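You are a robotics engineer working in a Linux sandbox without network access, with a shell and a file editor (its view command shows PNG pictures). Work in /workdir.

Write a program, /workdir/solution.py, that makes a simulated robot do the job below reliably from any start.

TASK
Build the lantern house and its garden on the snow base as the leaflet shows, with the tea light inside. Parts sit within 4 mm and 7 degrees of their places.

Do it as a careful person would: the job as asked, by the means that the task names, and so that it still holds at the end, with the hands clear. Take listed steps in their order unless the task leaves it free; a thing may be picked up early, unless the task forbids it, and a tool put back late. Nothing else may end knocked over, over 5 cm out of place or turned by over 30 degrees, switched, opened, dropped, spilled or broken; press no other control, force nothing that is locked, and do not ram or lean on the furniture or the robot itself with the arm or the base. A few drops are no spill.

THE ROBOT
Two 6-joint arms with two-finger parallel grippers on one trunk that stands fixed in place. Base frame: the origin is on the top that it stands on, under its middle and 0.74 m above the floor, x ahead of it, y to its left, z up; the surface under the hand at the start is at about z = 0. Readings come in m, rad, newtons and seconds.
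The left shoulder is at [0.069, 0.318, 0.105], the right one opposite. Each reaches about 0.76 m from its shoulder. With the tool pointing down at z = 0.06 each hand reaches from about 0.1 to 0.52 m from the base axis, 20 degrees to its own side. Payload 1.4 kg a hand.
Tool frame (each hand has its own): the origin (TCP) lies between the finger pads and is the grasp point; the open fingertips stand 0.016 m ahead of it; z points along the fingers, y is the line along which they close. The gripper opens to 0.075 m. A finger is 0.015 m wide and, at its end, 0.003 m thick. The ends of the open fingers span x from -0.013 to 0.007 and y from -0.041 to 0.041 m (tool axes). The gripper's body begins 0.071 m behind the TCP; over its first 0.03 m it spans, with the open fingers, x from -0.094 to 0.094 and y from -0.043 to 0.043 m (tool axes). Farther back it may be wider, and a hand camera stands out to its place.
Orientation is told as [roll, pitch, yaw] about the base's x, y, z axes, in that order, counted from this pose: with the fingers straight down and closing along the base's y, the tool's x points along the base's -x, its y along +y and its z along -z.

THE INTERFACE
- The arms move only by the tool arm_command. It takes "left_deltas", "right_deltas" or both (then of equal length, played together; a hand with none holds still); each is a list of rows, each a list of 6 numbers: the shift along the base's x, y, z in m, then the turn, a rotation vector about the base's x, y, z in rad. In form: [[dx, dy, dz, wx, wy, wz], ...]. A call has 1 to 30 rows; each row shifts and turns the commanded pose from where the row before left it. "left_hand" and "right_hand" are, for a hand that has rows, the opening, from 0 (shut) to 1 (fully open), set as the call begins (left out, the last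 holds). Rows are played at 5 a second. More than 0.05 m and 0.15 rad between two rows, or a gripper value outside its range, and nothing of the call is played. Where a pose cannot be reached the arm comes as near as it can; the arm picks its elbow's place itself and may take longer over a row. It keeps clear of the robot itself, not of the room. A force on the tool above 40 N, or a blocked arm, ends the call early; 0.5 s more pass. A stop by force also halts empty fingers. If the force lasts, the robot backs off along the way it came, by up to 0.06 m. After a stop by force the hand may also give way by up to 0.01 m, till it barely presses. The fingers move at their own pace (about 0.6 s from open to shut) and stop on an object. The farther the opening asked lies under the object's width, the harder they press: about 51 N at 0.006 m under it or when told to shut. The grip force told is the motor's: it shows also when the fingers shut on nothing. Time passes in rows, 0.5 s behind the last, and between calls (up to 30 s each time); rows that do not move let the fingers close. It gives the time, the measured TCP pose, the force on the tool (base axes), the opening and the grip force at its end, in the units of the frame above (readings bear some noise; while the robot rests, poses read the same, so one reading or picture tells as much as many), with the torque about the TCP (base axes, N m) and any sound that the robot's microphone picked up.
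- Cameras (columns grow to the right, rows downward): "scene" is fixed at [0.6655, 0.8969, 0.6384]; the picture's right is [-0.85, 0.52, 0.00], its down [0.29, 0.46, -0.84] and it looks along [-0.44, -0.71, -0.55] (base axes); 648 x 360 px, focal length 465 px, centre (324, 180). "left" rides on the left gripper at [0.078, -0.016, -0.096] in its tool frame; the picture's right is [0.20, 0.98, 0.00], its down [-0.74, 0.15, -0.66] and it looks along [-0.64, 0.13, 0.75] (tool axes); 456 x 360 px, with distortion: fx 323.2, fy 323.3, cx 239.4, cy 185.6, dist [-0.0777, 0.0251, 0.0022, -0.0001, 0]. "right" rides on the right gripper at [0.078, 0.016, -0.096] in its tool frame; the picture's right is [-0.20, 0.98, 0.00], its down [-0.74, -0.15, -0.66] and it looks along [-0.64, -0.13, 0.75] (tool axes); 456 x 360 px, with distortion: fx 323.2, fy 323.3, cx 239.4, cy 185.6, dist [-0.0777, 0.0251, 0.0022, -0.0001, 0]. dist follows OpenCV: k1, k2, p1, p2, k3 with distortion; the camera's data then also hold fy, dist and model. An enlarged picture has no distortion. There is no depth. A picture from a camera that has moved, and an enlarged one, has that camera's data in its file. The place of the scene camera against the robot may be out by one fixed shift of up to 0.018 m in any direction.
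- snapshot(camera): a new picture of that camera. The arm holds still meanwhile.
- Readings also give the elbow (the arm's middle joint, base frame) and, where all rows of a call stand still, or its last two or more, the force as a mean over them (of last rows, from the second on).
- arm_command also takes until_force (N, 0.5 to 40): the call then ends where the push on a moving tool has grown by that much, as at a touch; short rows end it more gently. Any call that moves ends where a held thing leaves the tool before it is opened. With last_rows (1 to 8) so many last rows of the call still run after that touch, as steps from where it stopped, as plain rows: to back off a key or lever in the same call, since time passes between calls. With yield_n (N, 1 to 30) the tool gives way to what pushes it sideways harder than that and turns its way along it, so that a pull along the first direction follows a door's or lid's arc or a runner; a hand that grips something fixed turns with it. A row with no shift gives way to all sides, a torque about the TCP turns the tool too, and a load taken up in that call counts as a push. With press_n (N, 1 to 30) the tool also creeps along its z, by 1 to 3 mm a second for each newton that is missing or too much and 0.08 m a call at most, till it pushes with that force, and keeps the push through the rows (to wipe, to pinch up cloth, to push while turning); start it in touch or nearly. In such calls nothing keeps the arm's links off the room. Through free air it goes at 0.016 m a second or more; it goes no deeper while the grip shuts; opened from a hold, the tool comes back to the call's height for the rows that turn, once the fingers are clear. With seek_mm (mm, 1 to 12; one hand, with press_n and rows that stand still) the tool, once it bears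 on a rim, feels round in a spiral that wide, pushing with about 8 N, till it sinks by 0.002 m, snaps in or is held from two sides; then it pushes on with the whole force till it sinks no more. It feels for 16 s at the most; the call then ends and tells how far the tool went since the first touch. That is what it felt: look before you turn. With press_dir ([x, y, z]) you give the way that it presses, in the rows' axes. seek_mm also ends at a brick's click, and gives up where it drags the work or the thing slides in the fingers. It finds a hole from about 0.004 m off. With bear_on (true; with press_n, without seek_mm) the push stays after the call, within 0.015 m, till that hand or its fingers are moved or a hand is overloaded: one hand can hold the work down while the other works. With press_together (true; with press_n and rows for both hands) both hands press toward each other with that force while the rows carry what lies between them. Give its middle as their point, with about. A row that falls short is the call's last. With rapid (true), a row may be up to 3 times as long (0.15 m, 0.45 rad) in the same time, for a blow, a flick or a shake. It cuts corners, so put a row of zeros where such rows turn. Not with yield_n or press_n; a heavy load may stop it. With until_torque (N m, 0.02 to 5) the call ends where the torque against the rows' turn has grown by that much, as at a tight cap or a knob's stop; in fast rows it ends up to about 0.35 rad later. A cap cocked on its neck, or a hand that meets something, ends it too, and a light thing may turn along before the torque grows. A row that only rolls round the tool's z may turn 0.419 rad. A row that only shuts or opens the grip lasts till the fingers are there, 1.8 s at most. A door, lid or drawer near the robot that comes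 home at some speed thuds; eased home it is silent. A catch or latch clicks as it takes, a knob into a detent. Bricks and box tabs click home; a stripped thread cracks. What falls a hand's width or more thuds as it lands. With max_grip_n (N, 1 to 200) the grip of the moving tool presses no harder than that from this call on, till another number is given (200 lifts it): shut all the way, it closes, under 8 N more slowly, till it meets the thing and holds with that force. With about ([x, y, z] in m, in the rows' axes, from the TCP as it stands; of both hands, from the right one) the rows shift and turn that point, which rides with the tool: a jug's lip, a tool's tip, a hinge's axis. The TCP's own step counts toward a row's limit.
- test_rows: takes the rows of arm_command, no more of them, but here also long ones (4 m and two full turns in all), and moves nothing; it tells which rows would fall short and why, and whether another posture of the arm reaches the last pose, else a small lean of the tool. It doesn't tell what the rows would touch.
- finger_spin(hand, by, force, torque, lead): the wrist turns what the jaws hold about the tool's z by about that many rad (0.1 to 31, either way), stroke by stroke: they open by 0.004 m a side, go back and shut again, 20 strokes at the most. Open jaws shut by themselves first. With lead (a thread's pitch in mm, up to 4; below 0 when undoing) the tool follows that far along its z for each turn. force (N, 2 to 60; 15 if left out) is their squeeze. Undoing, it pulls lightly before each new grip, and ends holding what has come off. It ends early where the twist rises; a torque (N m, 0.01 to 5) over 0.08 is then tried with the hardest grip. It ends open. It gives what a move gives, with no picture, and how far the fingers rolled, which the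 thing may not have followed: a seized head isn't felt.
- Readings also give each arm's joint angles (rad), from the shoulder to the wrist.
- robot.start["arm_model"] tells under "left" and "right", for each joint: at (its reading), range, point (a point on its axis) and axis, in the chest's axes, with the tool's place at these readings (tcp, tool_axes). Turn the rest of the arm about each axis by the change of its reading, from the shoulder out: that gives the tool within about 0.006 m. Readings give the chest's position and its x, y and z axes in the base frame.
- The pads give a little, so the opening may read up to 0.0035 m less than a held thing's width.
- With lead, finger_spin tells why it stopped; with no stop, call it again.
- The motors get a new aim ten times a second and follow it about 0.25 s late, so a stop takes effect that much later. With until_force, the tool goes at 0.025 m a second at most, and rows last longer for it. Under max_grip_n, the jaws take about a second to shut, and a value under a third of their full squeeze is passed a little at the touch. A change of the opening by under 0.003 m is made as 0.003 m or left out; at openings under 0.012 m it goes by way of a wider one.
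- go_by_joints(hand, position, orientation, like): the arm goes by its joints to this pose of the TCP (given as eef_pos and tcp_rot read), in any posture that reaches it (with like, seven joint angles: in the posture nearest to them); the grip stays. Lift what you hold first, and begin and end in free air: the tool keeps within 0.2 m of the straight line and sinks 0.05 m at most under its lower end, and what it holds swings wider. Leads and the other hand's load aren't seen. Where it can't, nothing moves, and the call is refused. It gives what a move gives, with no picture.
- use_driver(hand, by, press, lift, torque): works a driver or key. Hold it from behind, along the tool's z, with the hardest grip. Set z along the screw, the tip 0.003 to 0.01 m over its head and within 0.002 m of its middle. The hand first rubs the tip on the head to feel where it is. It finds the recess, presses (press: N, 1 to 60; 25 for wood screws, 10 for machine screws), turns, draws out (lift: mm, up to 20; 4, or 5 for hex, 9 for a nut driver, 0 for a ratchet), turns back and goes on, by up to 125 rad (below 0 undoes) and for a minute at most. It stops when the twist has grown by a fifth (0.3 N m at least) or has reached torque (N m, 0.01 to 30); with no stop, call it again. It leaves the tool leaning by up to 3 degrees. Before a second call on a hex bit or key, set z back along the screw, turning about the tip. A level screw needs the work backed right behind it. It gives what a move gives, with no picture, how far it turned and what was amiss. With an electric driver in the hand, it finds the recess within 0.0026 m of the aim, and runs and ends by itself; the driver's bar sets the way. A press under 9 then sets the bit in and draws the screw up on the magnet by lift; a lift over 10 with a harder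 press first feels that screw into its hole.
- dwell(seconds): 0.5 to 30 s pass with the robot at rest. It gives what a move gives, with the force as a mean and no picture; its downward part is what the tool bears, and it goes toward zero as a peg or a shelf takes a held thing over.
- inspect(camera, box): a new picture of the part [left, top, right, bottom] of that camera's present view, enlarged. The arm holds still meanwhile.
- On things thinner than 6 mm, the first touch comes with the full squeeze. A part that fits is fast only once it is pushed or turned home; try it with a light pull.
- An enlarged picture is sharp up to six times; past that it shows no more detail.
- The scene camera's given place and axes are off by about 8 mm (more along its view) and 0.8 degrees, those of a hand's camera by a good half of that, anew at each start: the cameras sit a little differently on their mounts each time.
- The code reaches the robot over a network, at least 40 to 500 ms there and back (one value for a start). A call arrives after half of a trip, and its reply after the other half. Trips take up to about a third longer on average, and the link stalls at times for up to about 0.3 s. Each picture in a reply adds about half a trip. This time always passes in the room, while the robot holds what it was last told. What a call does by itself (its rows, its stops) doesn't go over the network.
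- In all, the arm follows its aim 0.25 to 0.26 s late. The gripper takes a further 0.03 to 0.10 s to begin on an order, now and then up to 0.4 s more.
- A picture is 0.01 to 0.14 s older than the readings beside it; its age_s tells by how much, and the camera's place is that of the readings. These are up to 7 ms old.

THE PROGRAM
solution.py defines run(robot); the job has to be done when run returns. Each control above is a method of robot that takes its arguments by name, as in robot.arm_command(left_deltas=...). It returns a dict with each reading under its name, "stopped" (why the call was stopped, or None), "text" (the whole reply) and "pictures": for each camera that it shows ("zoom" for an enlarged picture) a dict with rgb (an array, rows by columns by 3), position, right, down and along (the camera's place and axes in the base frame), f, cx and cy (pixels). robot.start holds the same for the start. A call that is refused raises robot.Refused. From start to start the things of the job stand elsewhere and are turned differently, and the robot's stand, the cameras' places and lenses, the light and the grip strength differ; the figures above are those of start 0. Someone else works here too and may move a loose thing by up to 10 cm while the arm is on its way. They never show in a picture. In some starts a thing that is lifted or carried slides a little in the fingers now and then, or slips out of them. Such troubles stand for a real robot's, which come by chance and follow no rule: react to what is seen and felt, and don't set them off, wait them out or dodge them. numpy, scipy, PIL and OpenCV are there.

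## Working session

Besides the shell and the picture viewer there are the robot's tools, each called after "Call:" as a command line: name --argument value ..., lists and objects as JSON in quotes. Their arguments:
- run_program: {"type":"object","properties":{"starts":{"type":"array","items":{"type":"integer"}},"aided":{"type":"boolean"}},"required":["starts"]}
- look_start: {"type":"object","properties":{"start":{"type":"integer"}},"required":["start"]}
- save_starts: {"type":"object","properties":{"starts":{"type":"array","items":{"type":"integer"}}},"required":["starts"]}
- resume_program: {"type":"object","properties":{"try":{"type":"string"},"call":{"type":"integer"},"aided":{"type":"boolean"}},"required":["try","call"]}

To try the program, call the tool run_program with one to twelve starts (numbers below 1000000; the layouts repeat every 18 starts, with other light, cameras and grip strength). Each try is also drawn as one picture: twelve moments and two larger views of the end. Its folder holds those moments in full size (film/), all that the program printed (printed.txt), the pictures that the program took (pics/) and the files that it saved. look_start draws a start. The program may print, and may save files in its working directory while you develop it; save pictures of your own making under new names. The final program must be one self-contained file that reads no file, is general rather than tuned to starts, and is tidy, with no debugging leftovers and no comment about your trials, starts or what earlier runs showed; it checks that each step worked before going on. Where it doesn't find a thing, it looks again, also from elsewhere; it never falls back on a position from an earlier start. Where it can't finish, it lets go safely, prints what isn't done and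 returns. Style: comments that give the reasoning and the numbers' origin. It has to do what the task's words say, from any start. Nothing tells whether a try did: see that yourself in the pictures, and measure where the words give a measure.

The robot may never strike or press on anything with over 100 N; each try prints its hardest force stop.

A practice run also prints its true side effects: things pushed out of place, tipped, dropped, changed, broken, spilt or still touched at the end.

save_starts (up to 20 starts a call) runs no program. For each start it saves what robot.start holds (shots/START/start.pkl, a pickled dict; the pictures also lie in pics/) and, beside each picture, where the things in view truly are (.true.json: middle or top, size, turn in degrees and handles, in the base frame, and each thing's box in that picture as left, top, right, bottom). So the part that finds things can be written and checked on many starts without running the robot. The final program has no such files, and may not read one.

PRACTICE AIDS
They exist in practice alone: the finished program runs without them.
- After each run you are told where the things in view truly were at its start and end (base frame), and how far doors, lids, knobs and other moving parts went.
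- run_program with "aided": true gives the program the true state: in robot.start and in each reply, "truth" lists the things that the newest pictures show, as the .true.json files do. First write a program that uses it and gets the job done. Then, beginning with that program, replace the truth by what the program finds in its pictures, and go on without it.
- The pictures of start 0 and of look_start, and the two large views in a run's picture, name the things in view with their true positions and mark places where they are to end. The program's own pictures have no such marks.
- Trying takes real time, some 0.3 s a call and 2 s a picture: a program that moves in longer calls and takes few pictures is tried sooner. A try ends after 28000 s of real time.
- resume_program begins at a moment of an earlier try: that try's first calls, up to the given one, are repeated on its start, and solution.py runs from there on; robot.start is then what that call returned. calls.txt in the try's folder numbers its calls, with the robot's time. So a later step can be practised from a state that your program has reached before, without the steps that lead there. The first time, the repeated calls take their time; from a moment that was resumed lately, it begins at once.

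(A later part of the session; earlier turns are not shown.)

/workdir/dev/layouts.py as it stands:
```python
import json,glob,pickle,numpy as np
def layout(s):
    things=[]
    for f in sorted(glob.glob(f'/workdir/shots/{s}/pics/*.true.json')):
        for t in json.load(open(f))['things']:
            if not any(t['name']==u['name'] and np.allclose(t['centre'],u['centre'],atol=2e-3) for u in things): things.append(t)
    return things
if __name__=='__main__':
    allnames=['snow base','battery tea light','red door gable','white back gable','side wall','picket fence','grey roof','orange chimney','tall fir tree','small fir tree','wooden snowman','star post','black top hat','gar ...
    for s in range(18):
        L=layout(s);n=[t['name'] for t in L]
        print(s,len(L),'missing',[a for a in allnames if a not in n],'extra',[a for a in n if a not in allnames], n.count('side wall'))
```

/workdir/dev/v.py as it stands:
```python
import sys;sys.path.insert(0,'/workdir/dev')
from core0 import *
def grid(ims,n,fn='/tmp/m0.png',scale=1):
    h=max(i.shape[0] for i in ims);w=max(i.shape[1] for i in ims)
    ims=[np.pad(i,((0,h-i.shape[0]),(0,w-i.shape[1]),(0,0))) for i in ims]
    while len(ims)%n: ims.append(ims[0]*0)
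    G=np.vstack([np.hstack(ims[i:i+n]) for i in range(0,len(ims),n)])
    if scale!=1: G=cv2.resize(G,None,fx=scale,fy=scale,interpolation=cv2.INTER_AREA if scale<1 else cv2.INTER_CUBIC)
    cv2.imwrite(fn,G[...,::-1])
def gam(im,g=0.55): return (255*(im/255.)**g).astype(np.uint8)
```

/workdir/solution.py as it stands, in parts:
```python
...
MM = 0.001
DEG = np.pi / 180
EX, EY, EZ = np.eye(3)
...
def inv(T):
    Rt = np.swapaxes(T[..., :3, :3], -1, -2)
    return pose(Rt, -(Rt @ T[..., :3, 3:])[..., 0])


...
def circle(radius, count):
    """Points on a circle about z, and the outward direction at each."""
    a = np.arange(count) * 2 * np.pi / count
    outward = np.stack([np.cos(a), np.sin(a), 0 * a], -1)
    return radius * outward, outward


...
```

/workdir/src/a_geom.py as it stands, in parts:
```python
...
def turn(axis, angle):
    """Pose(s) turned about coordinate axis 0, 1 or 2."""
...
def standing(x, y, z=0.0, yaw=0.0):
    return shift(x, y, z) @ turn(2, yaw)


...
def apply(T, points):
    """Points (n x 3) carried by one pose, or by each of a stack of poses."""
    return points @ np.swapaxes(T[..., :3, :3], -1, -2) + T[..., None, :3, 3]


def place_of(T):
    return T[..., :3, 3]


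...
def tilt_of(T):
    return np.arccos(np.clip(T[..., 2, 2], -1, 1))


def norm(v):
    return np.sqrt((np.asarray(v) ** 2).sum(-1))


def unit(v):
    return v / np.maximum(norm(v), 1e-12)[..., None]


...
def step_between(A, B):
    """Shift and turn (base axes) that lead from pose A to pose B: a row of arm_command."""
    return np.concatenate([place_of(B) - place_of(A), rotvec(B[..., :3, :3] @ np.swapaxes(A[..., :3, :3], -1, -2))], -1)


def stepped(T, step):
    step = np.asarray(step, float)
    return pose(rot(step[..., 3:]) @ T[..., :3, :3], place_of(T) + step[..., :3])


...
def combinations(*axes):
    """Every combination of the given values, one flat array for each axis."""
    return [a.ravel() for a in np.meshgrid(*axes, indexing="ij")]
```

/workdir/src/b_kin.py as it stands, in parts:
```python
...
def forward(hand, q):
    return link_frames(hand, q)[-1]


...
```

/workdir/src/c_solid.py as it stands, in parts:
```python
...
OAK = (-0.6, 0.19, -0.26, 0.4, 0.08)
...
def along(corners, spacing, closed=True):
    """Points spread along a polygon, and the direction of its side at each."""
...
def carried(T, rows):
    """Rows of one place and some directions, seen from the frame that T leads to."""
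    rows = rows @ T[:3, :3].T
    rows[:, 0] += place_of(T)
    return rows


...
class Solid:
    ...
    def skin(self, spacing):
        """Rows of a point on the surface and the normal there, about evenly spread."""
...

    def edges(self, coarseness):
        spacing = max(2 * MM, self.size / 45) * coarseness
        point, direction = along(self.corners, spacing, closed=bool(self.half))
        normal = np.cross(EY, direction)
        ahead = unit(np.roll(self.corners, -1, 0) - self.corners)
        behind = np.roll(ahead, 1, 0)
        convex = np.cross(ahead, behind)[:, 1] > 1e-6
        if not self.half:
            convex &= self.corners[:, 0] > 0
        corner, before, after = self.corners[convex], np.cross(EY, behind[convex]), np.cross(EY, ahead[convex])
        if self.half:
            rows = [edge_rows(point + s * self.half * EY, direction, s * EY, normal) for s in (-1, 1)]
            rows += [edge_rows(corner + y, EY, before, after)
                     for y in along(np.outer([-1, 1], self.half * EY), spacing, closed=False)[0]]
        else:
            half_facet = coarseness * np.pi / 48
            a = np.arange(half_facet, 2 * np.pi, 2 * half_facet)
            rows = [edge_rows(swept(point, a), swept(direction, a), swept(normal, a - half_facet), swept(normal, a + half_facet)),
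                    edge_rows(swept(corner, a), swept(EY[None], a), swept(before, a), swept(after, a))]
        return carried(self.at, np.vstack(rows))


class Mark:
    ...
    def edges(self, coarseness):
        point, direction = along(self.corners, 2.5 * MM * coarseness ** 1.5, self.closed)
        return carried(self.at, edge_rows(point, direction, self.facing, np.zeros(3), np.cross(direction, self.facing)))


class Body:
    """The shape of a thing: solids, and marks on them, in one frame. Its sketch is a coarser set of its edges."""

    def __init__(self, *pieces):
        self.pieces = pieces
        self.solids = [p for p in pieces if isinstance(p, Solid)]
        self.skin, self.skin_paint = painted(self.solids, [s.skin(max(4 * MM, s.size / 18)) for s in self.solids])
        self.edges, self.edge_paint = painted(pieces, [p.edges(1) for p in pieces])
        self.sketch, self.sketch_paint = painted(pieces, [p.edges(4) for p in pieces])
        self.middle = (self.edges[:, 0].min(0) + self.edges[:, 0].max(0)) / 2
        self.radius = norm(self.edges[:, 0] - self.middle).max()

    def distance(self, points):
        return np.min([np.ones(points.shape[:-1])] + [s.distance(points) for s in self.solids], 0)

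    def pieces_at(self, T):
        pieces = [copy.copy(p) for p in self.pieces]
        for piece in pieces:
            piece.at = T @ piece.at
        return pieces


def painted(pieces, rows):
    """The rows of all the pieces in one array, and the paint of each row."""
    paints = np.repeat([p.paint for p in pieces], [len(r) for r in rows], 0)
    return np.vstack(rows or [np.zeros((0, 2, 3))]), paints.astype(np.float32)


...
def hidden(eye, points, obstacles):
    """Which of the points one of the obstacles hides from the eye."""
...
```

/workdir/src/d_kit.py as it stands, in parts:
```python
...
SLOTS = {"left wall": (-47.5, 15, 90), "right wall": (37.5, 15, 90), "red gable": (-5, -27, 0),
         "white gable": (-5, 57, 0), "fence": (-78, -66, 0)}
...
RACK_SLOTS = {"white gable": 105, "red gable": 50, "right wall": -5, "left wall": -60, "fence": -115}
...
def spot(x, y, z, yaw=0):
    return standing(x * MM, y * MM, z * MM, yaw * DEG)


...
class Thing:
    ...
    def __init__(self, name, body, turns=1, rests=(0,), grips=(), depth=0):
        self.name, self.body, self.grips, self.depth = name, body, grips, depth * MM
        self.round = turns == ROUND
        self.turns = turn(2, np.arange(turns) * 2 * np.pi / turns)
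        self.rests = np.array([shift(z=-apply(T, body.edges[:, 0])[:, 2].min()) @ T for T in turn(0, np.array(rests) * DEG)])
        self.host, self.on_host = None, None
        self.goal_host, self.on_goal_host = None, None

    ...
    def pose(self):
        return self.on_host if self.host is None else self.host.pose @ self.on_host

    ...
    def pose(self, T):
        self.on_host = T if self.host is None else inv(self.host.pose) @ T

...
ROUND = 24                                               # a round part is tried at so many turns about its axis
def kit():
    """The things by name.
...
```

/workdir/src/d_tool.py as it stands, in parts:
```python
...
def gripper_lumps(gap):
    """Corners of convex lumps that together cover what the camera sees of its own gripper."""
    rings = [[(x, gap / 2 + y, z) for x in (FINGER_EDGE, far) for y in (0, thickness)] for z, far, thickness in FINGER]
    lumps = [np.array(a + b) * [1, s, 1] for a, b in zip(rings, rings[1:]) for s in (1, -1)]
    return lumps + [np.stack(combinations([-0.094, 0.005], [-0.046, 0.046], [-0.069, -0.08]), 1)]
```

```bash
cd /workdir && cat > src/e_vision.py <<'E'


# ---------------------------------------------------------------- pictures

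FAINT_EDGE = 0.03                                        # change of colour a pixel, against the colour, of a faint edge
EDGE_NOISE = 1.0                                         # pixels; generous, as neighbouring edge points err alike


def likeness(tones, paint):
    """How well (0 to 1) each tone agrees with a paint, or with its own row of paints."""
    paint = np.asarray(paint, np.float32)
    miss = (tones - paint[..., :3]) / paint[..., [3, 4, 4]]
    return np.exp(-np.einsum("...i,...i", miss, miss) / 4)


def sample(image, pixels, outside=None):
    """The image's values at pixels (... x 2) that need not be whole."""
    flat = np.reshape(pixels, (-1, 2))
    grid = np.zeros((len(flat) // 512 + 1, 512, 2), np.float32)
    grid.reshape(-1, 2)[:len(flat)] = flat
    values = cv2.remap(image, grid, None, cv2.INTER_LINEAR, borderValue=outside or 0,
                       borderMode=cv2.BORDER_REPLICATE if outside is None else cv2.BORDER_CONSTANT)
    return values.reshape((-1,) + image.shape[2:])[:len(flat)].reshape(np.shape(pixels)[:-1] + image.shape[2:])


class Lens:
    def __init__(self, data):
        self.focal = np.array([data["f"], data.get("fy") or data["f"]])
        self.centre = np.array([data["cx"], data["cy"]])
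        self.distortion = np.zeros(5) if data.get("dist") is None else np.array(data["dist"])
        self.size = np.array(np.shape(data["rgb"])[1::-1])

    def bend(self, xy):
        k1, k2, p1, p2, _ = self.distortion
        x, y = xy[..., 0], xy[..., 1]
        r2 = x * x + y * y
        grow = 1 + k1 * r2 + k2 * r2 * r2
        return np.stack([x * grow + 2 * p1 * x * y + p2 * (r2 + 2 * x * x), y * grow + p1 * (r2 + 2 * y * y) + 2 * p2 * x * y], -1)

    def pixels(self, seen):
        """Pixels of points given in the camera's frame."""
        return self.bend(np.clip(seen[..., :2] / np.maximum(seen[..., 2:], MM), -3, 3)) * self.focal + self.centre

    def rays(self, pixels):
        xy = bent = (pixels - self.centre) / self.focal
        for _ in range(3):
            xy = xy + bent - self.bend(xy)
        return np.insert(xy, 2, 1, -1)

    def cover(self, lumps, grow):
        """A mask of the convex lumps with these corners (camera frame), grown by some pixels."""
        mask = np.zeros(self.size[::-1], np.uint8)
        for corners in lumps:
            corners = corners[corners[:, 2] > 0.01]
            if len(corners):
                cv2.fillConvexPoly(mask, cv2.convexHull(np.round(self.pixels(corners)).astype(np.int32)), 1)
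        return cv2.dilate(mask, np.ones((2 * grow + 1,) * 2, np.uint8)).astype(np.float32)


class Picture:
    """`pose` is the camera's; `blind` marks the pixels of the own gripper and `known` those that need no explaining."""

    def __init__(self, data, pose):
        self.lens, self.pose = Lens(data), pose
        self.rgb = np.asarray(data["rgb"], np.float32)
        logs = np.log(self.rgb / self.white() + 0.06).astype(np.float32)
        self.tones = np.dstack([logs.mean(-1), logs[..., 0] - logs[..., 1], logs[..., 2] - logs[..., 1]])
        self.blind = np.zeros(self.rgb.shape[:2], np.float32)
        self.known = likeness(self.tones, OAK)

    def white(self):
        """Exposure and colour cast change from picture to picture; the oak top, or else the lightest spot, tells them."""
        colours = self.rgb[::3, ::3].reshape(-1, 3) + 1
        red, blue = np.log(colours[:, 0] / colours[:, 1]), np.log(colours[:, 2] / colours[:, 1])
        oak = (np.abs(red - blue - 0.55) < 0.2) & (np.abs(red - 0.17) < 0.12) & (colours[:, 1] > 40)
        return np.median(colours[oak], 0) / [0.63, 0.52, 0.39] if oak.mean() > 0.03 else np.percentile(colours, 97, 0)

    def pixels(self, points):
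        return self.lens.pixels((points - place_of(self.pose)) @ self.pose[:3, :3])

    def on_level(self, pixels, height):
        """Where the rays through these pixels reach the given height."""
        ray = self.lens.rays(pixels) @ self.pose[:3, :3].T
        return place_of(self.pose) + ray * ((height - self.pose[2, 3]) / np.minimum(ray[..., 2], -0.05))[..., None]

    def shows(self, pixels):
        return sample(self.blind, pixels, outside=1) < 0.01

    def explain(self, things, robot_lumps):
        """Mark the table, the robot and these things as known, so that a search is not drawn to them."""
        to_camera = inv(self.pose)
        self.known = np.maximum(likeness(self.tones, OAK), self.lens.cover([apply(to_camera, x) for x in robot_lumps], 3))
        for thing in things:
            mask = self.lens.cover([apply(to_camera @ thing.pose, thing.body.sketch[:, 0])], 2)
            at = np.nonzero(mask)
            like = [likeness(self.tones[at], paint) for paint in np.unique(thing.body.skin_paint, axis=0)]
            self.known[at] = np.maximum(self.known[at], 1 if thing.printed else np.minimum(2 * np.max(like, 0), 1))

    def news(self, pixels, paints):
        """How much these pixels speak for something of these paints that is not yet known."""
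        return likeness(sample(self.tones, pixels), paints) * (1 - sample(self.known, pixels, outside=1))


# ---------------------------------------------------------------- fitting a body's edges into pictures

def outline(picture, body, T, obstacles=()):
    """The edges of a body that a picture should show: their rows (body frame), paints and whether they are creases."""
    eye = place_of(inv(T) @ picture.pose)
    point, _, face_a, face_b, _ = body.edges.transpose(1, 0, 2)
    front_a, front_b = (((eye - point) * face).sum(1) > 0 for face in (face_a, face_b))
    crease = front_a & front_b & ((face_a * face_b).sum(1) < 0.5)
    k = np.nonzero((front_a != front_b) | crease)[0]
    k = k[picture.shows(picture.pixels(apply(T, point[k])))]
    lifted = apply(T, point[k] + 0.7 * MM * unit(face_a[k] + face_b[k]))
    k = k[~hidden(place_of(picture.pose), lifted, [(body, T, 0), *obstacles])]
    return body.edges[k], body.edge_paint[k], crease[k]


def outward(rows, eye):
    """The direction across each edge, square to the line of sight, that leads out of the body."""
    point, direction, _, _, out = rows.transpose(1, 0, 2)
    across = unit(np.cross(direction, point - eye))
    return across * np.where((across * out).sum(1) < 0, -1, 1)[:, None]


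def projected(picture, rows, T):
    """Pixels of edge rows and, in the picture, the unit normal of each that leads out of the body."""
    rows = carried(T, rows)
    return picture.pixels(rows[:, 0]), unit((outward(rows, place_of(picture.pose)) @ picture.pose[:3, :3])[:, :2])


def find_edges(picture, pixels, normals, paints, creases, reach):
    """How far (pixels) along each normal the likeliest edge lies, and how plain it is (0 to 1)."""
    steps = np.arange(-2 * reach - 6, 2 * reach + 7) / 2
    line_pixels = pixels[:, None] + steps[:, None] * normals[:, None]
    sideways = normals[:, None, ::-1] * [1, -1]
    colours = sum(sample(picture.rgb, line_pixels + s * sideways) for s in (-1, 0, 1)) / 3
    smooth = colours[:, :-2] + 2 * colours[:, 1:-1] + colours[:, 2:]
    slope = norm(smooth[:, 2:] - smooth[:, :-2])[:, 3:-3] / 4
    middle, before, after = slope[:, 1:-1], slope[:, :-2], slope[:, 2:]
    like = likeness(sample(picture.tones, line_pixels), paints[:, None])
    like = np.maximum(like[:, :-12], like[:, 2:-10]) * np.where(creases[:, None], like[:, 12:], 1)
    contrast = middle / (norm(colours[:, :-12] + colours[:, 12:]) / 2 + 30)
    plain = contrast ** 2 / (contrast ** 2 + FAINT_EDGE ** 2) * (0.1 + 0.9 * like) * ((middle >= before) & (middle > after))
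    seen = picture.shows(line_pixels)
    plain *= seen[:, 2:-10] & seen[:, 10:-2]
    best = (plain * contrast ** 0.3 * np.exp(-(steps[6:-6] / reach) ** 2)).argmax(1)
    at = np.arange(len(best)), best
    peak = (after - before)[at] / np.maximum(2 * middle - before - after, 1e-6)[at] / 4
    return steps[6:-6][best] + np.clip(peak, -0.25, 0.25), plain[at]


class Fit:
    """A pose fitted to edges: `pose`, the share of edges that were met (`support`) and the pose's `information`."""

    def __init__(self, body, T, pictures, doubt, frame=None, reaches=(6, 4, 3, 2, 2), obstacles=(), start=None):
        """T is the pose expected, to within `doubt`: three shifts and three turns about the axes of `frame`."""
        prior = np.diag(np.asarray(doubt, float) ** -2)
        self.frame = frame = pose(p=apply(T, body.middle[None])[0]) if frame is None else frame
        expected = inv(frame) @ T
        self.pose = T if start is None else start
        for reach in reaches:
            found = []
            for picture in pictures:
                rows, paints, creases = outline(picture, body, self.pose, obstacles)
                pixels, normals = projected(picture, rows, self.pose)
                offset, plain = find_edges(picture, pixels, normals, paints, creases, reach)
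                found.append((picture, rows[:, 0], normals, pixels + offset[:, None] * normals, plain, creases))
            plain = np.concatenate([f[4] for f in found])
            for scale in reach * np.array([0.6, 0.35, 0.25, 0.25]):
                A, miss = (np.concatenate(x) for x in zip(*(self.linearise(*f[:4]) for f in found)))
                weight = plain / (1 + (miss / scale) ** 2) ** 2 / EDGE_NOISE ** 2
                moved = inv(frame) @ self.pose @ inv(expected)
                self.information = (A.T * weight) @ A
                step = np.linalg.solve(self.information + prior, (A.T * weight) @ miss - prior @ step_between(np.eye(4), moved))
                self.pose = frame @ stepped(np.eye(4), step) @ inv(frame) @ self.pose
        met = (plain > 0.3) & (np.abs(miss) < 1)
        sharp = ~np.concatenate([f[5] for f in found])
        self.count, self.support = met[sharp].sum(), met[sharp].sum() / (sharp.sum() + 5)

    def linearise(self, picture, points, normals, targets):
        """How each edge's miss (pixels) changes with a small step of the pose, and the miss itself."""
        points = apply(self.pose, points)
        seen = apply(inv(picture.pose), points)
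        pull = np.c_[normals, -(normals * seen[:, :2]).sum(1) / seen[:, 2]] * picture.lens.focal[0] / seen[:, 2:]
        pull = pull @ (inv(picture.pose) @ self.frame)[:3, :3]
        return (np.c_[pull, np.cross(apply(inv(self.frame), points), pull)],
                ((targets - picture.pixels(points)) * normals).sum(1))


# ---------------------------------------------------------------- searching pictures for a body

def agreement(pictures, body, poses, depth):
    """For each pose, how far the pictures show the body's paints up to `depth` inside its outline and not outside."""
    total, weight = np.zeros(len(poses)), np.zeros(len(poses))
    point, _, face_a, face_b, _ = body.sketch.transpose(1, 0, 2)
    depths = depth * (0.618 * np.arange(len(point)) % 1)
    for picture in pictures:
        seen = inv(picture.pose) @ poses
        middle = apply(seen, body.middle[None])[:, 0]
        bound = picture.lens.size / 2 + picture.lens.focal * body.radius / np.maximum(middle[:, 2:], 0.05) / 2
        near = np.nonzero((np.abs(picture.lens.pixels(middle) - picture.lens.size / 2) < bound).all(1))[0]
        eye = place_of(inv(seen[near]))
        front_a, front_b = (eye @ face.T > (point * face).sum(1) for face in (face_a, face_b))
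        k, j = np.nonzero(front_a != front_b)
        out = outward(body.sketch[j], eye[k]) * (depths[j] + 1.5 * norm(point[j] - eye[k]) / picture.lens.focal[0])[:, None]
        R, p = seen[near, :3, :3][k], seen[near, :3, 3][k]
        inner, outer = (picture.lens.pixels(np.einsum("nij,nj->ni", R, point[j] + s * out) + p) for s in (-1, 1))
        share = picture.shows(inner) / np.bincount(k)[k]
        value = picture.news(inner, body.sketch_paint[j]) * (1 - 0.8 * picture.news(outer, body.sketch_paint[j]))
        total[near] += np.bincount(k, share * value, len(near))
        weight[near] += np.bincount(k, share, len(near))
    return total / (weight + 0.3)


def guesses(pictures, body, rests, count):
    """Resting poses that lay a random point of the body's skin on a random pixel of that paint."""
    poses = []
    paints, which = np.unique(body.skin_paint, axis=0, return_inverse=True)
    for n, paint in enumerate(paints):
        pixels = [np.stack(combinations(*(np.arange(1, size, 2) for size in p.lens.size)), 1) for p in pictures]
        odds = [p.news(at, paint) ** 3 * p.shows(at) for p, at in zip(pictures, pixels)]
        for picture, at, chance in zip(pictures, pixels, odds):
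            share = int(count / len(paints) * np.sqrt(chance.sum()) / (sum(np.sqrt(x.sum()) for x in odds) + 1))
            if share:
                T = turn(2, RANDOM.uniform(0, 2 * np.pi, share)) @ RANDOM.choice(rests, share)
                point = apply(T, RANDOM.choice(body.skin[which == n, :1], share))[:, 0]
                ground = picture.on_level(RANDOM.choice(at, share, p=chance / chance.sum()), point[:, 2])
                poses.append(pose(p=(ground - point) * [1, 1, 0]) @ T)
    return np.vstack(poses + [np.zeros((0, 4, 4))])


def refine(pictures, body, poses, is_round, loose=0.0, keep=5):
    """The best few distinct poses, with their agreement, after shaking the guesses about less and less.

    They stay on their level unless `loose` (rad) allows for cameras that point otherwise than thought.
    """
    marks = body.middle + body.radius * np.array([EZ, -EZ] if is_round else [EZ, EX, -EX])
    for size, count in ((0.3, 48), (0.2, 32), (0.13, 20), (0.08, 12), (0.05, 8), (0.03, 6), (0.015, keep)):
        value = agreement(pictures, body, poses, size * body.radius)
        order = np.argsort(-value)
        places, best = apply(poses, marks), []
        while len(order) and len(best) < count:
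            best.append(order[0])
            order = order[norm(places[order] - places[order[0]]).max(1) > 0.5 * body.radius]
        poses, value = poses[best], value[best]
        if count == keep or not len(poses):
            return poses, value
        poses = np.repeat(poses, 700 // count, 0)
        shake = RANDOM.normal(size=(len(poses), 7)) * size * RANDOM.uniform(0.1, 1, (len(poses), 1))
        shake[::700 // count] = 0
        shake[:, :6] *= [body.radius, body.radius, 5 * loose * body.radius, 5 * loose, 5 * loose, 1]
        lying = tilt_of(poses) > 45 * DEG
        poses = poses @ turn(2, 4 * shake[:, 6] * lying * body.rolls)
        poses = stepped(poses @ pose(p=body.middle), shake[:, :6]) @ pose(p=-body.middle)
E
python - <<'E'
s=open('/workdir/src/d_kit.py').read()
s=s.replace('''        self.round = turns == ROUND
''','''        self.round = turns == ROUND
        self.printed = name == "leaflet" or name in SLOTS
''')
open('/workdir/src/d_kit.py','w').write(s)
s=open('/workdir/src/c_solid.py').read()
s=s.replace('''        self.middle = (self''','''        self.rolls = not any(s.half for s in self.solids)
        self.middle = (self''')
open('/workdir/src/c_solid.py','w').write(s)
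E
cat > dev/lib.py <<'E'
import sys,pickle,time,glob,os
for _f in sorted(glob.glob('/workdir/src/*.py')): exec(compile(open(_f).read(),_f,'exec'))
sys.path.insert(0,'/workdir/dev')
from v import grid,gam
from layouts import layout
np.set_printoptions(precision=4,suppress=True,linewidth=170)
def cam_T(p): return pose(np.stack([p['right'],p['down'],p['along']],1),p['position'])
def overlay(pic,body,T,obs=(),s=2,g=0.7,im=None,col=(255,0,255)):
    if im is None: im=cv2.resize(gam(pic.rgb,g),None,fx=s,fy=s,interpolation=cv2.INTER_CUBIC)
    rows,pa,cr=outline(pic,body,T,obs);px,n=projected(pic,rows,T)
    for p,c in zip(px,cr): cv2.circle(im,tuple(np.round(((p+.5)*s-.5)*16).astype(int)),12,(0,255,255) if c else col,-1,cv2.LINE_AA,4)
    return im
NAMES={'snow base':'base','battery tea light':'tea light','red door gable':'red gable','white back gable':'white gable','picket fence':'fence','grey roof':'roof','orange chimney':'chimney','tall fir tree':'tall tree','small fir tree':'small tree','wooden snowman':'snowman','star post':'star','black top hat':'hat','garden block':'garden block','wall block':'rack','lantern house leaflet':'leaflet'}
def true_poses(L):
    P={NAMES[t['name']]:standing(*t['centre'][:2],t['foot_top_z'][0],t['yaw']*DEG) for t in L if t['name'] in NAMES}
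    if 'rack' not in P: P['rack']=P['white gable']@spot(0,-105,-6.5)
    for n,y in RACK_SLOTS.items():
        if n not in P: P[n]=P['rack']@spot(0,y,6.5)
    if 'leaflet' not in P: P['leaflet']=standing(0.645,P['base'][1,3],0,-np.pi/2)
    return P
E
cat > dev/t1.py <<'E'
from lib import *
K=kit();print({n:(len(t.body.skin),len(t.body.edges),len(t.body.sketch)) for n,t in K.items()})
ims=[]
for s in (0,1,3,5):
    out,log,tr=pickle.load(open(f'../runs/008_start{s}/out.pkl','rb'));P=true_poses(tr)
    for o in out:
        if o['kind']=='finger':continue
        p=Picture(o['p'],cam_T(o['p']));M=inv(forward(o['h'],o['q']))@p.pose
        p.blind=p.lens.cover([apply(inv(M),x) for x in gripper_lumps(o['gap'])],10)
        b=K['base'].body;vis=p.shows(p.pixels(apply(P['base'],b.skin[:,0]))).mean()
        t=time.time();G=guesses([p],b,K['base'].rests,1500)
        if not len(G):continue
        T,v=refine([p],b,G,False,0.07,3);t1=time.time()-t
        F=[Fit(b,x@h,[p],[.03]*3+[.1]*3,reaches=(10,6,4,3,2)) for x in T for h in turn(2,np.array([0,np.pi]))];f=max(F,key=lambda f:f.support)
        d=step_between(P['base'],f.pose)
        if vis>0.1 or f.support>0.3:print(s,o['h'][0],o['kind'][0],f'vis {vis:.2f} val {v[0]:.2f} sup',np.round([f.support for f in F],2),f.count,f'err {norm(d[:3])*1e3:.0f} {norm(d[3:])/DEG:.1f} t {t1:.1f} {time.time()-t:.1f}')
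E
cd dev && python t1.py
```

```text
{'base': (492, 716, 214), 'leaflet': (1346, 508, 132), 'rack': (1956, 648, 164), 'garden block': (1458, 532, 136), 'tea light': (332, 2304, 252), 'left wall': (656, 488, 98), 'right wall': (656, 488, 98), 'red gable': (450, 504, 101), 'white gable': (450, 392, 93), 'roof': (1406, 775, 208), 'chimney': (231, 2448, 228), 'star': (232, 2636, 249), 'small tree': (362, 3024, 312), 'tall tree': (435, 4176, 372), 'snowman': (753, 9216, 1788), 'fence': (414, 628, 181), 'hat': (150, 1296, 120)}
0 l s vis 0.14 val 0.38 sup [0.33 0.6  0.54 0.43 0.64 0.65] 87 err 1356 80.7 t 0.5 0.6
0 l s vis 0.61 val 0.51 sup [0.95 0.29 0.18 0.08 0.3  0.96] 255 err 25 3.2 t 0.4 0.5
0 l s vis 0.76 val 0.60 sup [0.99 0.25 0.05 0.05 0.11 0.09] 500 err 22 3.1 t 0.4 0.5
0 l s vis 0.11 val 0.55 sup [0. 0. 0. 0. 0. 0.] 0 err 1092 137.1 t 0.4 0.5
0 l s vis 0.00 val 0.48 sup [0.37 0.36 0.31 0.4  0.63 0.39] 311 err 855 25.9 t 0.4 0.6
0 l s vis 0.00 val 0.52 sup [0.04 0.04 0.04 0.03 0.   0.36] 28 err 1285 154.2 t 0.4 0.5
0 r s vis 0.39 val 0.41 sup [0.12 0.13 0.07 0.08 0.34 0.31] 170 err 581 84.3 t 0.4 0.6
0 r s vis 1.00 val 0.27 sup [0.88 0.35 0.48 0.39 0.36 0.17] 496 err 39 3.4 t 0.4 0.6
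0 l b vis 0.60 val 0.41 sup [0.96 0.23 0.34 0.12 0.24 0.96] 348 err 13 3.2 t 0.4 0.6
0 l b vis 0.76 val 0.51 sup [0.98 0.2  0.23 0.05 0.17 0.98] 428 err 15 3.0 t 0.4 0.6
0 l b vis 0.80 val 0.61 sup [0.68 0.68 0.69 0.69 0.83 0.83] 132 err 3029 156.9 t 0.3 0.4
0 l b vis 0.64 val 0.42 sup [0.58 0.58 0.94 0.26 0.69 0.55] 343 err 13 3.8 t 0.3 0.5
0 l b vis 0.69 val 0.37 sup [0.96 0.2  0.29 0.14 0.17 0.04] 404 err 20 2.6 t 0.4 0.6
0 r b vis 0.64 val 0.41 sup [0.   0.   0.   0.01 0.   0.  ] 1 err 1312 110.1 t 0.4 0.5
0 r b vis 0.75 val 0.53 sup [0.45 0.53 0.67 0.55 0.72 0.6 ] 355 err 4152 21.9 t 0.3 0.5
0 r b vis 0.82 val 0.50 sup [0.81 0.81 0.57 0.57 0.78 0.78] 128 err 1828 122.4 t 0.3 0.4
0 r b vis 0.53 val 0.55 sup [0.02 0.03 0.03 0.   0.   0.02] 16 err 3680 78.8 t 0.4 0.5
1 l s vis 0.35 val 0.53 sup [0. 0. 0. 0. 0. 0.] 0 err 1041 178.3 t 0.4 0.6
1 l s vis 0.94 val 0.47 sup [0.31 0.27 0.   0.   0.25 0.38] 60 err 704 36.7 t 0.4 0.6
1 l s vis 0.73 val 0.54 sup [0.23 0.26 0.21 0.15 0.43 0.44] 194 err 574 36.7 t 0.4 0.6
1 l s vis 0.04 val 0.46 sup [0.06 0.05 0.6  0.6  0.48 0.48] 67 err 1023 97.1 t 0.4 0.6
1 r s vis 0.62 val 0.51 sup [0. 0. 0. 0. 0. 0.] 0 err 965 36.4 t 0.4 0.5
1 r s vis 0.81 val 0.35 sup [0.39 0.15 0.42 0.36 0.08 0.16] 232 err 806 80.7 t 0.4 0.5
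1 r s vis 0.10 val 0.41 sup [0. 0. 0. 0. 0. 0.] 0 err 790 150.6 t 0.4 0.5
1 l b vis 0.74 val 0.55 sup [0.9  0.21 0.11 0.15 0.33 0.13] 374 err 14 3.3 t 0.3 0.5
1 l b vis 0.69 val 0.34 sup [0.96 0.13 0.19 0.05 0.19 0.05] 422 err 15 3.6 t 0.4 0.5
1 l b vis 0.80 val 0.30 sup [0.2  0.18 0.   0.   0.2  0.07] 66 err 43 151.3 t 0.4 0.5
1 l b vis 0.57 val 0.63 sup [0.35 0.35 0.1  0.1  0.1  0.11] 17 err 869 45.5 t 0.4 0.5
1 r b vis 0.72 val 0.30 sup [0.17 0.04 0.17 0.07 0.1  0.16] 75 err 11 42.2 t 0.4 0.5
1 r b vis 0.76 val 0.34 sup [0.98 0.24 0.21 0.11 0.46 0.1 ] 443 err 21 4.0 t 0.4 0.5
1 r b vis 0.75 val 0.44 sup [0.47 0.47 0.41 0.47 0.44 0.38] 70 err 3129 172.0 t 0.3 0.4
1 r b vis 0.52 val 0.27 sup [0.89 0.24 0.18 0.08 0.12 0.05] 291 err 19 3.7 t 0.4 0.5
1 r b vis 0.63 val 0.55 sup [0.98 0.25 0.1  0.19 0.15 0.18] 413 err 10 3.8 t 0.4 0.5
3 l s vis 0.00 val 0.28 sup [0.13 0.14 0.34 0.23 0.16 0.16] 104 err 1295 45.4 t 0.4 0.5
3 l s vis 0.19 val 0.47 sup [0.01 0.   0.01 0.01 0.03 0.02] 15 err 1141 96.9 t 0.4 0.6
3 l s vis 0.99 val 0.54 sup [0.29 0.35 0.16 0.16 0.04 0.05] 55 err 893 169.8 t 0.4 0.6
3 l s vis 0.38 val 0.39 sup [0.48 0.56 0.53 0.51 0.16 0.1 ] 277 err 758 131.9 t 0.4 0.6
3 l s vis 0.04 val 0.49 sup [0.33 0.2  0.17 0.14 0.05 0.06] 134 err 622 45.4 t 0.4 0.6
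3 r s vis 0.73 val 0.46 sup [0.   0.   0.   0.01 0.   0.  ] 3 err 853 173.3 t 0.4 0.5
3 r s vis 0.67 val 0.54 sup [0.32 0.32 0.3  0.61 0.22 0.08] 284 err 684 31.7 t 0.4 0.5
3 r s vis 0.32 val 0.30 sup [0.32 0.25 0.33 0.29 0.38 0.32] 164 err 463 162.1 t 0.4 0.5
3 l b vis 0.55 val 0.44 sup [0.91 0.26 0.18 0.18 0.23 0.9 ] 346 err 10 2.1 t 0.4 0.5
3 l b vis 0.70 val 0.51 sup [0.85 0.19 0.21 0.07 0.16 0.21] 317 err 9 2.2 t 0.4 0.5
3 l b vis 0.69 val 0.47 sup [0.97 0.23 0.4  0.21 0.25 0.07] 378 err 7 1.8 t 0.4 0.5
3 l b vis 0.66 val 0.53 sup [0.13 0.11 0.29 0.19 0.13 0.13] 72 err 1455 82.4 t 0.3 0.4
3 l b vis 0.77 val 0.43 sup [0.45 0.45 0.57 0.57 0.58 0.61] 328 err 3351 70.1 t 0.3 0.4
3 r b vis 0.62 val 0.58 sup [0.94 0.23 0.11 0.1  0.2  0.04] 349 err 6 3.6 t 0.4 0.6
3 r b vis 0.75 val 0.40 sup [0.54 0.17 0.97 0.21 0.09 0.07] 418 err 19 2.3 t 0.4 0.5
3 r b vis 0.70 val 0.45 sup [0.89 0.3  0.67 0.67 0.59 0.4 ] 348 err 20 3.0 t 0.3 0.4
3 r b vis 0.59 val 0.43 sup [0.62 0.62 0.37 0.37 0.19 0.19] 99 err 1096 33.8 t 0.3 0.4
3 r b vis 0.60 val 0.39 sup [0.91 0.23 0.25 0.92 0.12 0.07] 321 err 7 3.1 t 0.4 0.5
5 l s vis 0.00 val 0.28 sup [0.24 0.53 0.2  0.53 0.37 0.28] 223 err 1421 112.3 t 0.4 0.5
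5 l s vis 0.03 val 0.44 sup [0.65 0.64 0.37 0.13 0.26 0.14] 104 err 1183 67.4 t 0.4 0.5
5 l s vis 0.73 val 0.35 sup [0.92 0.32 0.26 0.08 0.28 0.11] 456 err 28 5.1 t 0.4 0.6
5 l s vis 0.63 val 0.46 sup [0.05 0.22 0.1  0.09 0.02 0.03] 27 err 942 41.8 t 0.4 0.5
5 l s vis 0.02 val 0.48 sup [0.43 0.35 0.36 0.32 0.14 0.28] 69 err 758 36.1 t 0.4 0.5
5 l s vis 0.00 val 0.51 sup [0.49 0.52 0.59 0.59 0.11 0.05] 293 err 785 91.8 t 0.4 0.5
5 l s vis 0.00 val 0.50 sup [0.12 0.35 0.06 0.05 0.09 0.1 ] 55 err 1062 141.8 t 0.4 0.5
5 r s vis 0.16 val 0.47 sup [0. 0. 0. 0. 0. 0.] 0 err 957 82.0 t 0.4 0.5
5 r s vis 0.99 val 0.34 sup [0.39 0.32 0.29 0.32 0.15 0.3 ] 190 err 569 45.0 t 0.4 0.5
5 r s vis 0.87 val 0.30 sup [0.93 0.34 0.31 0.19 0.34 0.93] 474 err 5 1.9 t 0.4 0.6
5 l b vis 0.60 val 0.42 sup [0.85 0.26 0.2  0.25 0.13 0.16] 326 err 23 4.9 t 0.4 0.5
5 l b vis 0.78 val 0.51 sup [0.89 0.19 0.46 0.06 0.21 0.08] 381 err 7 4.3 t 0.4 0.5
5 l b vis 0.57 val 0.56 sup [0.37 0.39 0.07 0.07 0.68 0.68] 80 err 1845 79.3 t 0.4 0.5
5 l b vis 0.68 val 0.45 sup [0.57 0.57 0.65 0.65 0.92 0.14] 350 err 24 4.5 t 0.3 0.4
5 l b vis 0.77 val 0.36 sup [0.   0.   0.89 0.13 0.22 0.19] 371 err 6 3.9 t 0.4 0.5
5 r b vis 0.77 val 0.46 sup [0.97 0.26 0.25 0.08 0.23 0.06] 378 err 12 1.4 t 0.4 0.6
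5 r b vis 0.79 val 0.35 sup [0.85 0.07 0.1  0.1  0.17 0.08] 383 err 16 2.6 t 0.4 0.6
5 r b vis 0.65 val 0.51 sup [0.15 0.12 0.6  0.6  0.47 0.47] 96 err 2721 178.3 t 0.3 0.4
5 r b vis 0.67 val 0.33 sup [0.91 0.21 0.11 0.05 0.24 0.07] 358 err 14 1.9 t 0.4 0.5
5 r b vis 0.76 val 0.43 sup [0.75 0.26 0.3  0.14 0.16 0.05] 303 err 11 2.8 t 0.4 0.6
```

```bash
cd /workdir && python - <<'E'
s=open('src/c_solid.py').read()
s=s.replace("painted(pieces, [p.edges(1) for p in pieces])","painted(pieces, [p.edges() for p in pieces])")
s=s.replace("        self.sketch, self.sketch_paint = painted(pieces, [p.edges(4) for p in pieces])\n","""        plain = [s for s in self.solids if s.size > 5 * MM]
        self.sketch, self.sketch_paint = painted(plain, [s.edges(coarseness=4) for s in plain])
""")
s=s.replace("    def edges(self, coarseness):\n        spacing","    def edges(self, coarseness=1):\n        spacing")
s=s.replace("""    def edges(self, coarseness):
        point, direction = along(self.corners, 2.5 * MM * coarseness ** 1.5, self.closed)""","""    def edges(self):
        point, direction = along(self.corners, 2.5 * MM, self.closed)""")
s=s.replace("Its sketch is a coarser set of its edges.","Its sketch is a coarse set of its main edges.")
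open('src/c_solid.py','w').write(s)
s=open('src/e_vision.py').read()
s=s.replace("    return total / (weight + 0.3)\n","    return total / (weight + 0.5)\n")
s=s.replace("(1 - 0.8 * picture.news(outer","(1 - 0.95 * picture.news(outer")
s=s.replace("def refine(pictures, body, poses, is_round, loose=0.0, keep=5):","def refine(pictures, body, poses, is_round, possible, loose=0.0, keep=5):")
s=s.replace("        value = agreement(pictures, body, poses, size * body.radius)\n","        poses = poses[possible(poses)]\n        value = agreement(pictures, body, poses, max(size, 0.1) * body.radius)\n")
open('src/e_vision.py','w').write(s)
E
cat > dev/t1.py <<'E'
from lib import *
K=kit();res=[]
def possible(T): 
    p=place_of(T);return (p[:,0]>0.05)&(np.hypot(p[:,0]-0.06,np.maximum(np.abs(p[:,1])-0.3,0))<0.6)&(np.abs(p[:,2])<0.06)&(tilt_of(T)<0.15)
for s in (0,1,3,5):
    out,log,tr=pickle.load(open(f'../runs/008_start{s}/out.pkl','rb'));P=true_poses(tr)
    for o in out:
        if o['kind']=='finger':continue
        p=Picture(o['p'],cam_T(o['p']));M=inv(forward(o['h'],o['q']))@p.pose
        p.blind=p.lens.cover([apply(inv(M),x) for x in gripper_lumps(o['gap'])],10)
        b=K['base'].body;vis=p.shows(p.pixels(apply(P['base'],b.skin[:,0]))).mean()
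        t=time.time();G=guesses([p],b,K['base'].rests,3000)
        T,v=refine([p],b,G,False,possible,0.07,3);t1=time.time()-t
        if not len(T):continue
        F=[Fit(b,x@h,[p],[.03]*3+[.1]*3,reaches=(14,10,6,4,3,2)) for x in T for h in turn(2,np.array([0,np.pi]))];f=max(F,key=lambda f:f.support*f.count)
        d=step_between(P['base'],f.pose);ok=norm(d[:3])<0.06 and norm(d[3:])<0.12;res.append((vis,ok,f.support,f.count))
        if (vis>0.5 and not (ok and f.support>0.8)) or (not ok and f.support>0.6):print(s,o['h'][0],o['kind'][0],f'vis {vis:.2f} val',v.round(2),'sup',np.round([f.support for f in F],2),f.count,f'err {norm(d[:3])*1e3:.0f} {norm(d[3:])/DEG:.1f} t {t1:.1f} {time.time()-t:.1f}')
res=np.array(res);print(res[res[:,0]>0.5,1].mean(),(res[:,0]>0.5).sum())
E
cd dev && python t1.py
```

```text
0 r b vis 0.82 val [0.46 0.44 0.36] sup [0.29 0.47 0.47 0.29 0.25 0.2 ] 180 err 11 6.1 t 0.1 0.4
0 r b vis 0.53 val [0.43 0.4  0.4 ] sup [0.35 0.26 0.22 0.31 0.32 0.19] 120 err 71 14.7 t 0.1 0.3
1 r s vis 0.10 val [0.34 0.32 0.3 ] sup [0.55 0.84 0.83 0.53 0.34 0.33] 98 err 14 11.8 t 0.1 0.2
1 l b vis 0.57 val [0.47 0.46 0.46] sup [0.38 0.26 0.19 0.29 0.27 0.21] 133 err 13 3.5 t 0.1 0.3
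3 l s vis 0.19 val [0.4  0.4  0.39] sup [0.62 0.7  0.56 0.6  0.45 0.56] 99 err 389 17.0 t 0.1 0.2
5 l b vis 0.68 val [0.44 0.42 0.42] sup [0.18 0.37 0.07 0.08 0.1  0.11] 137 err 18 7.2 t 0.1 0.3
5 r b vis 0.65 val [0.48 0.46 0.4 ] sup [0.3  0.2  0.18 0.23 0.16 0.2 ] 104 err 23 5.0 t 0.1 0.3
5 r b vis 0.76 val [0.44 0.4  0.4 ] sup [0.12 0.14 0.75 0.22 0.19 0.19] 302 err 11 2.8 t 0.1 0.3
0.9615384615384616 52
```

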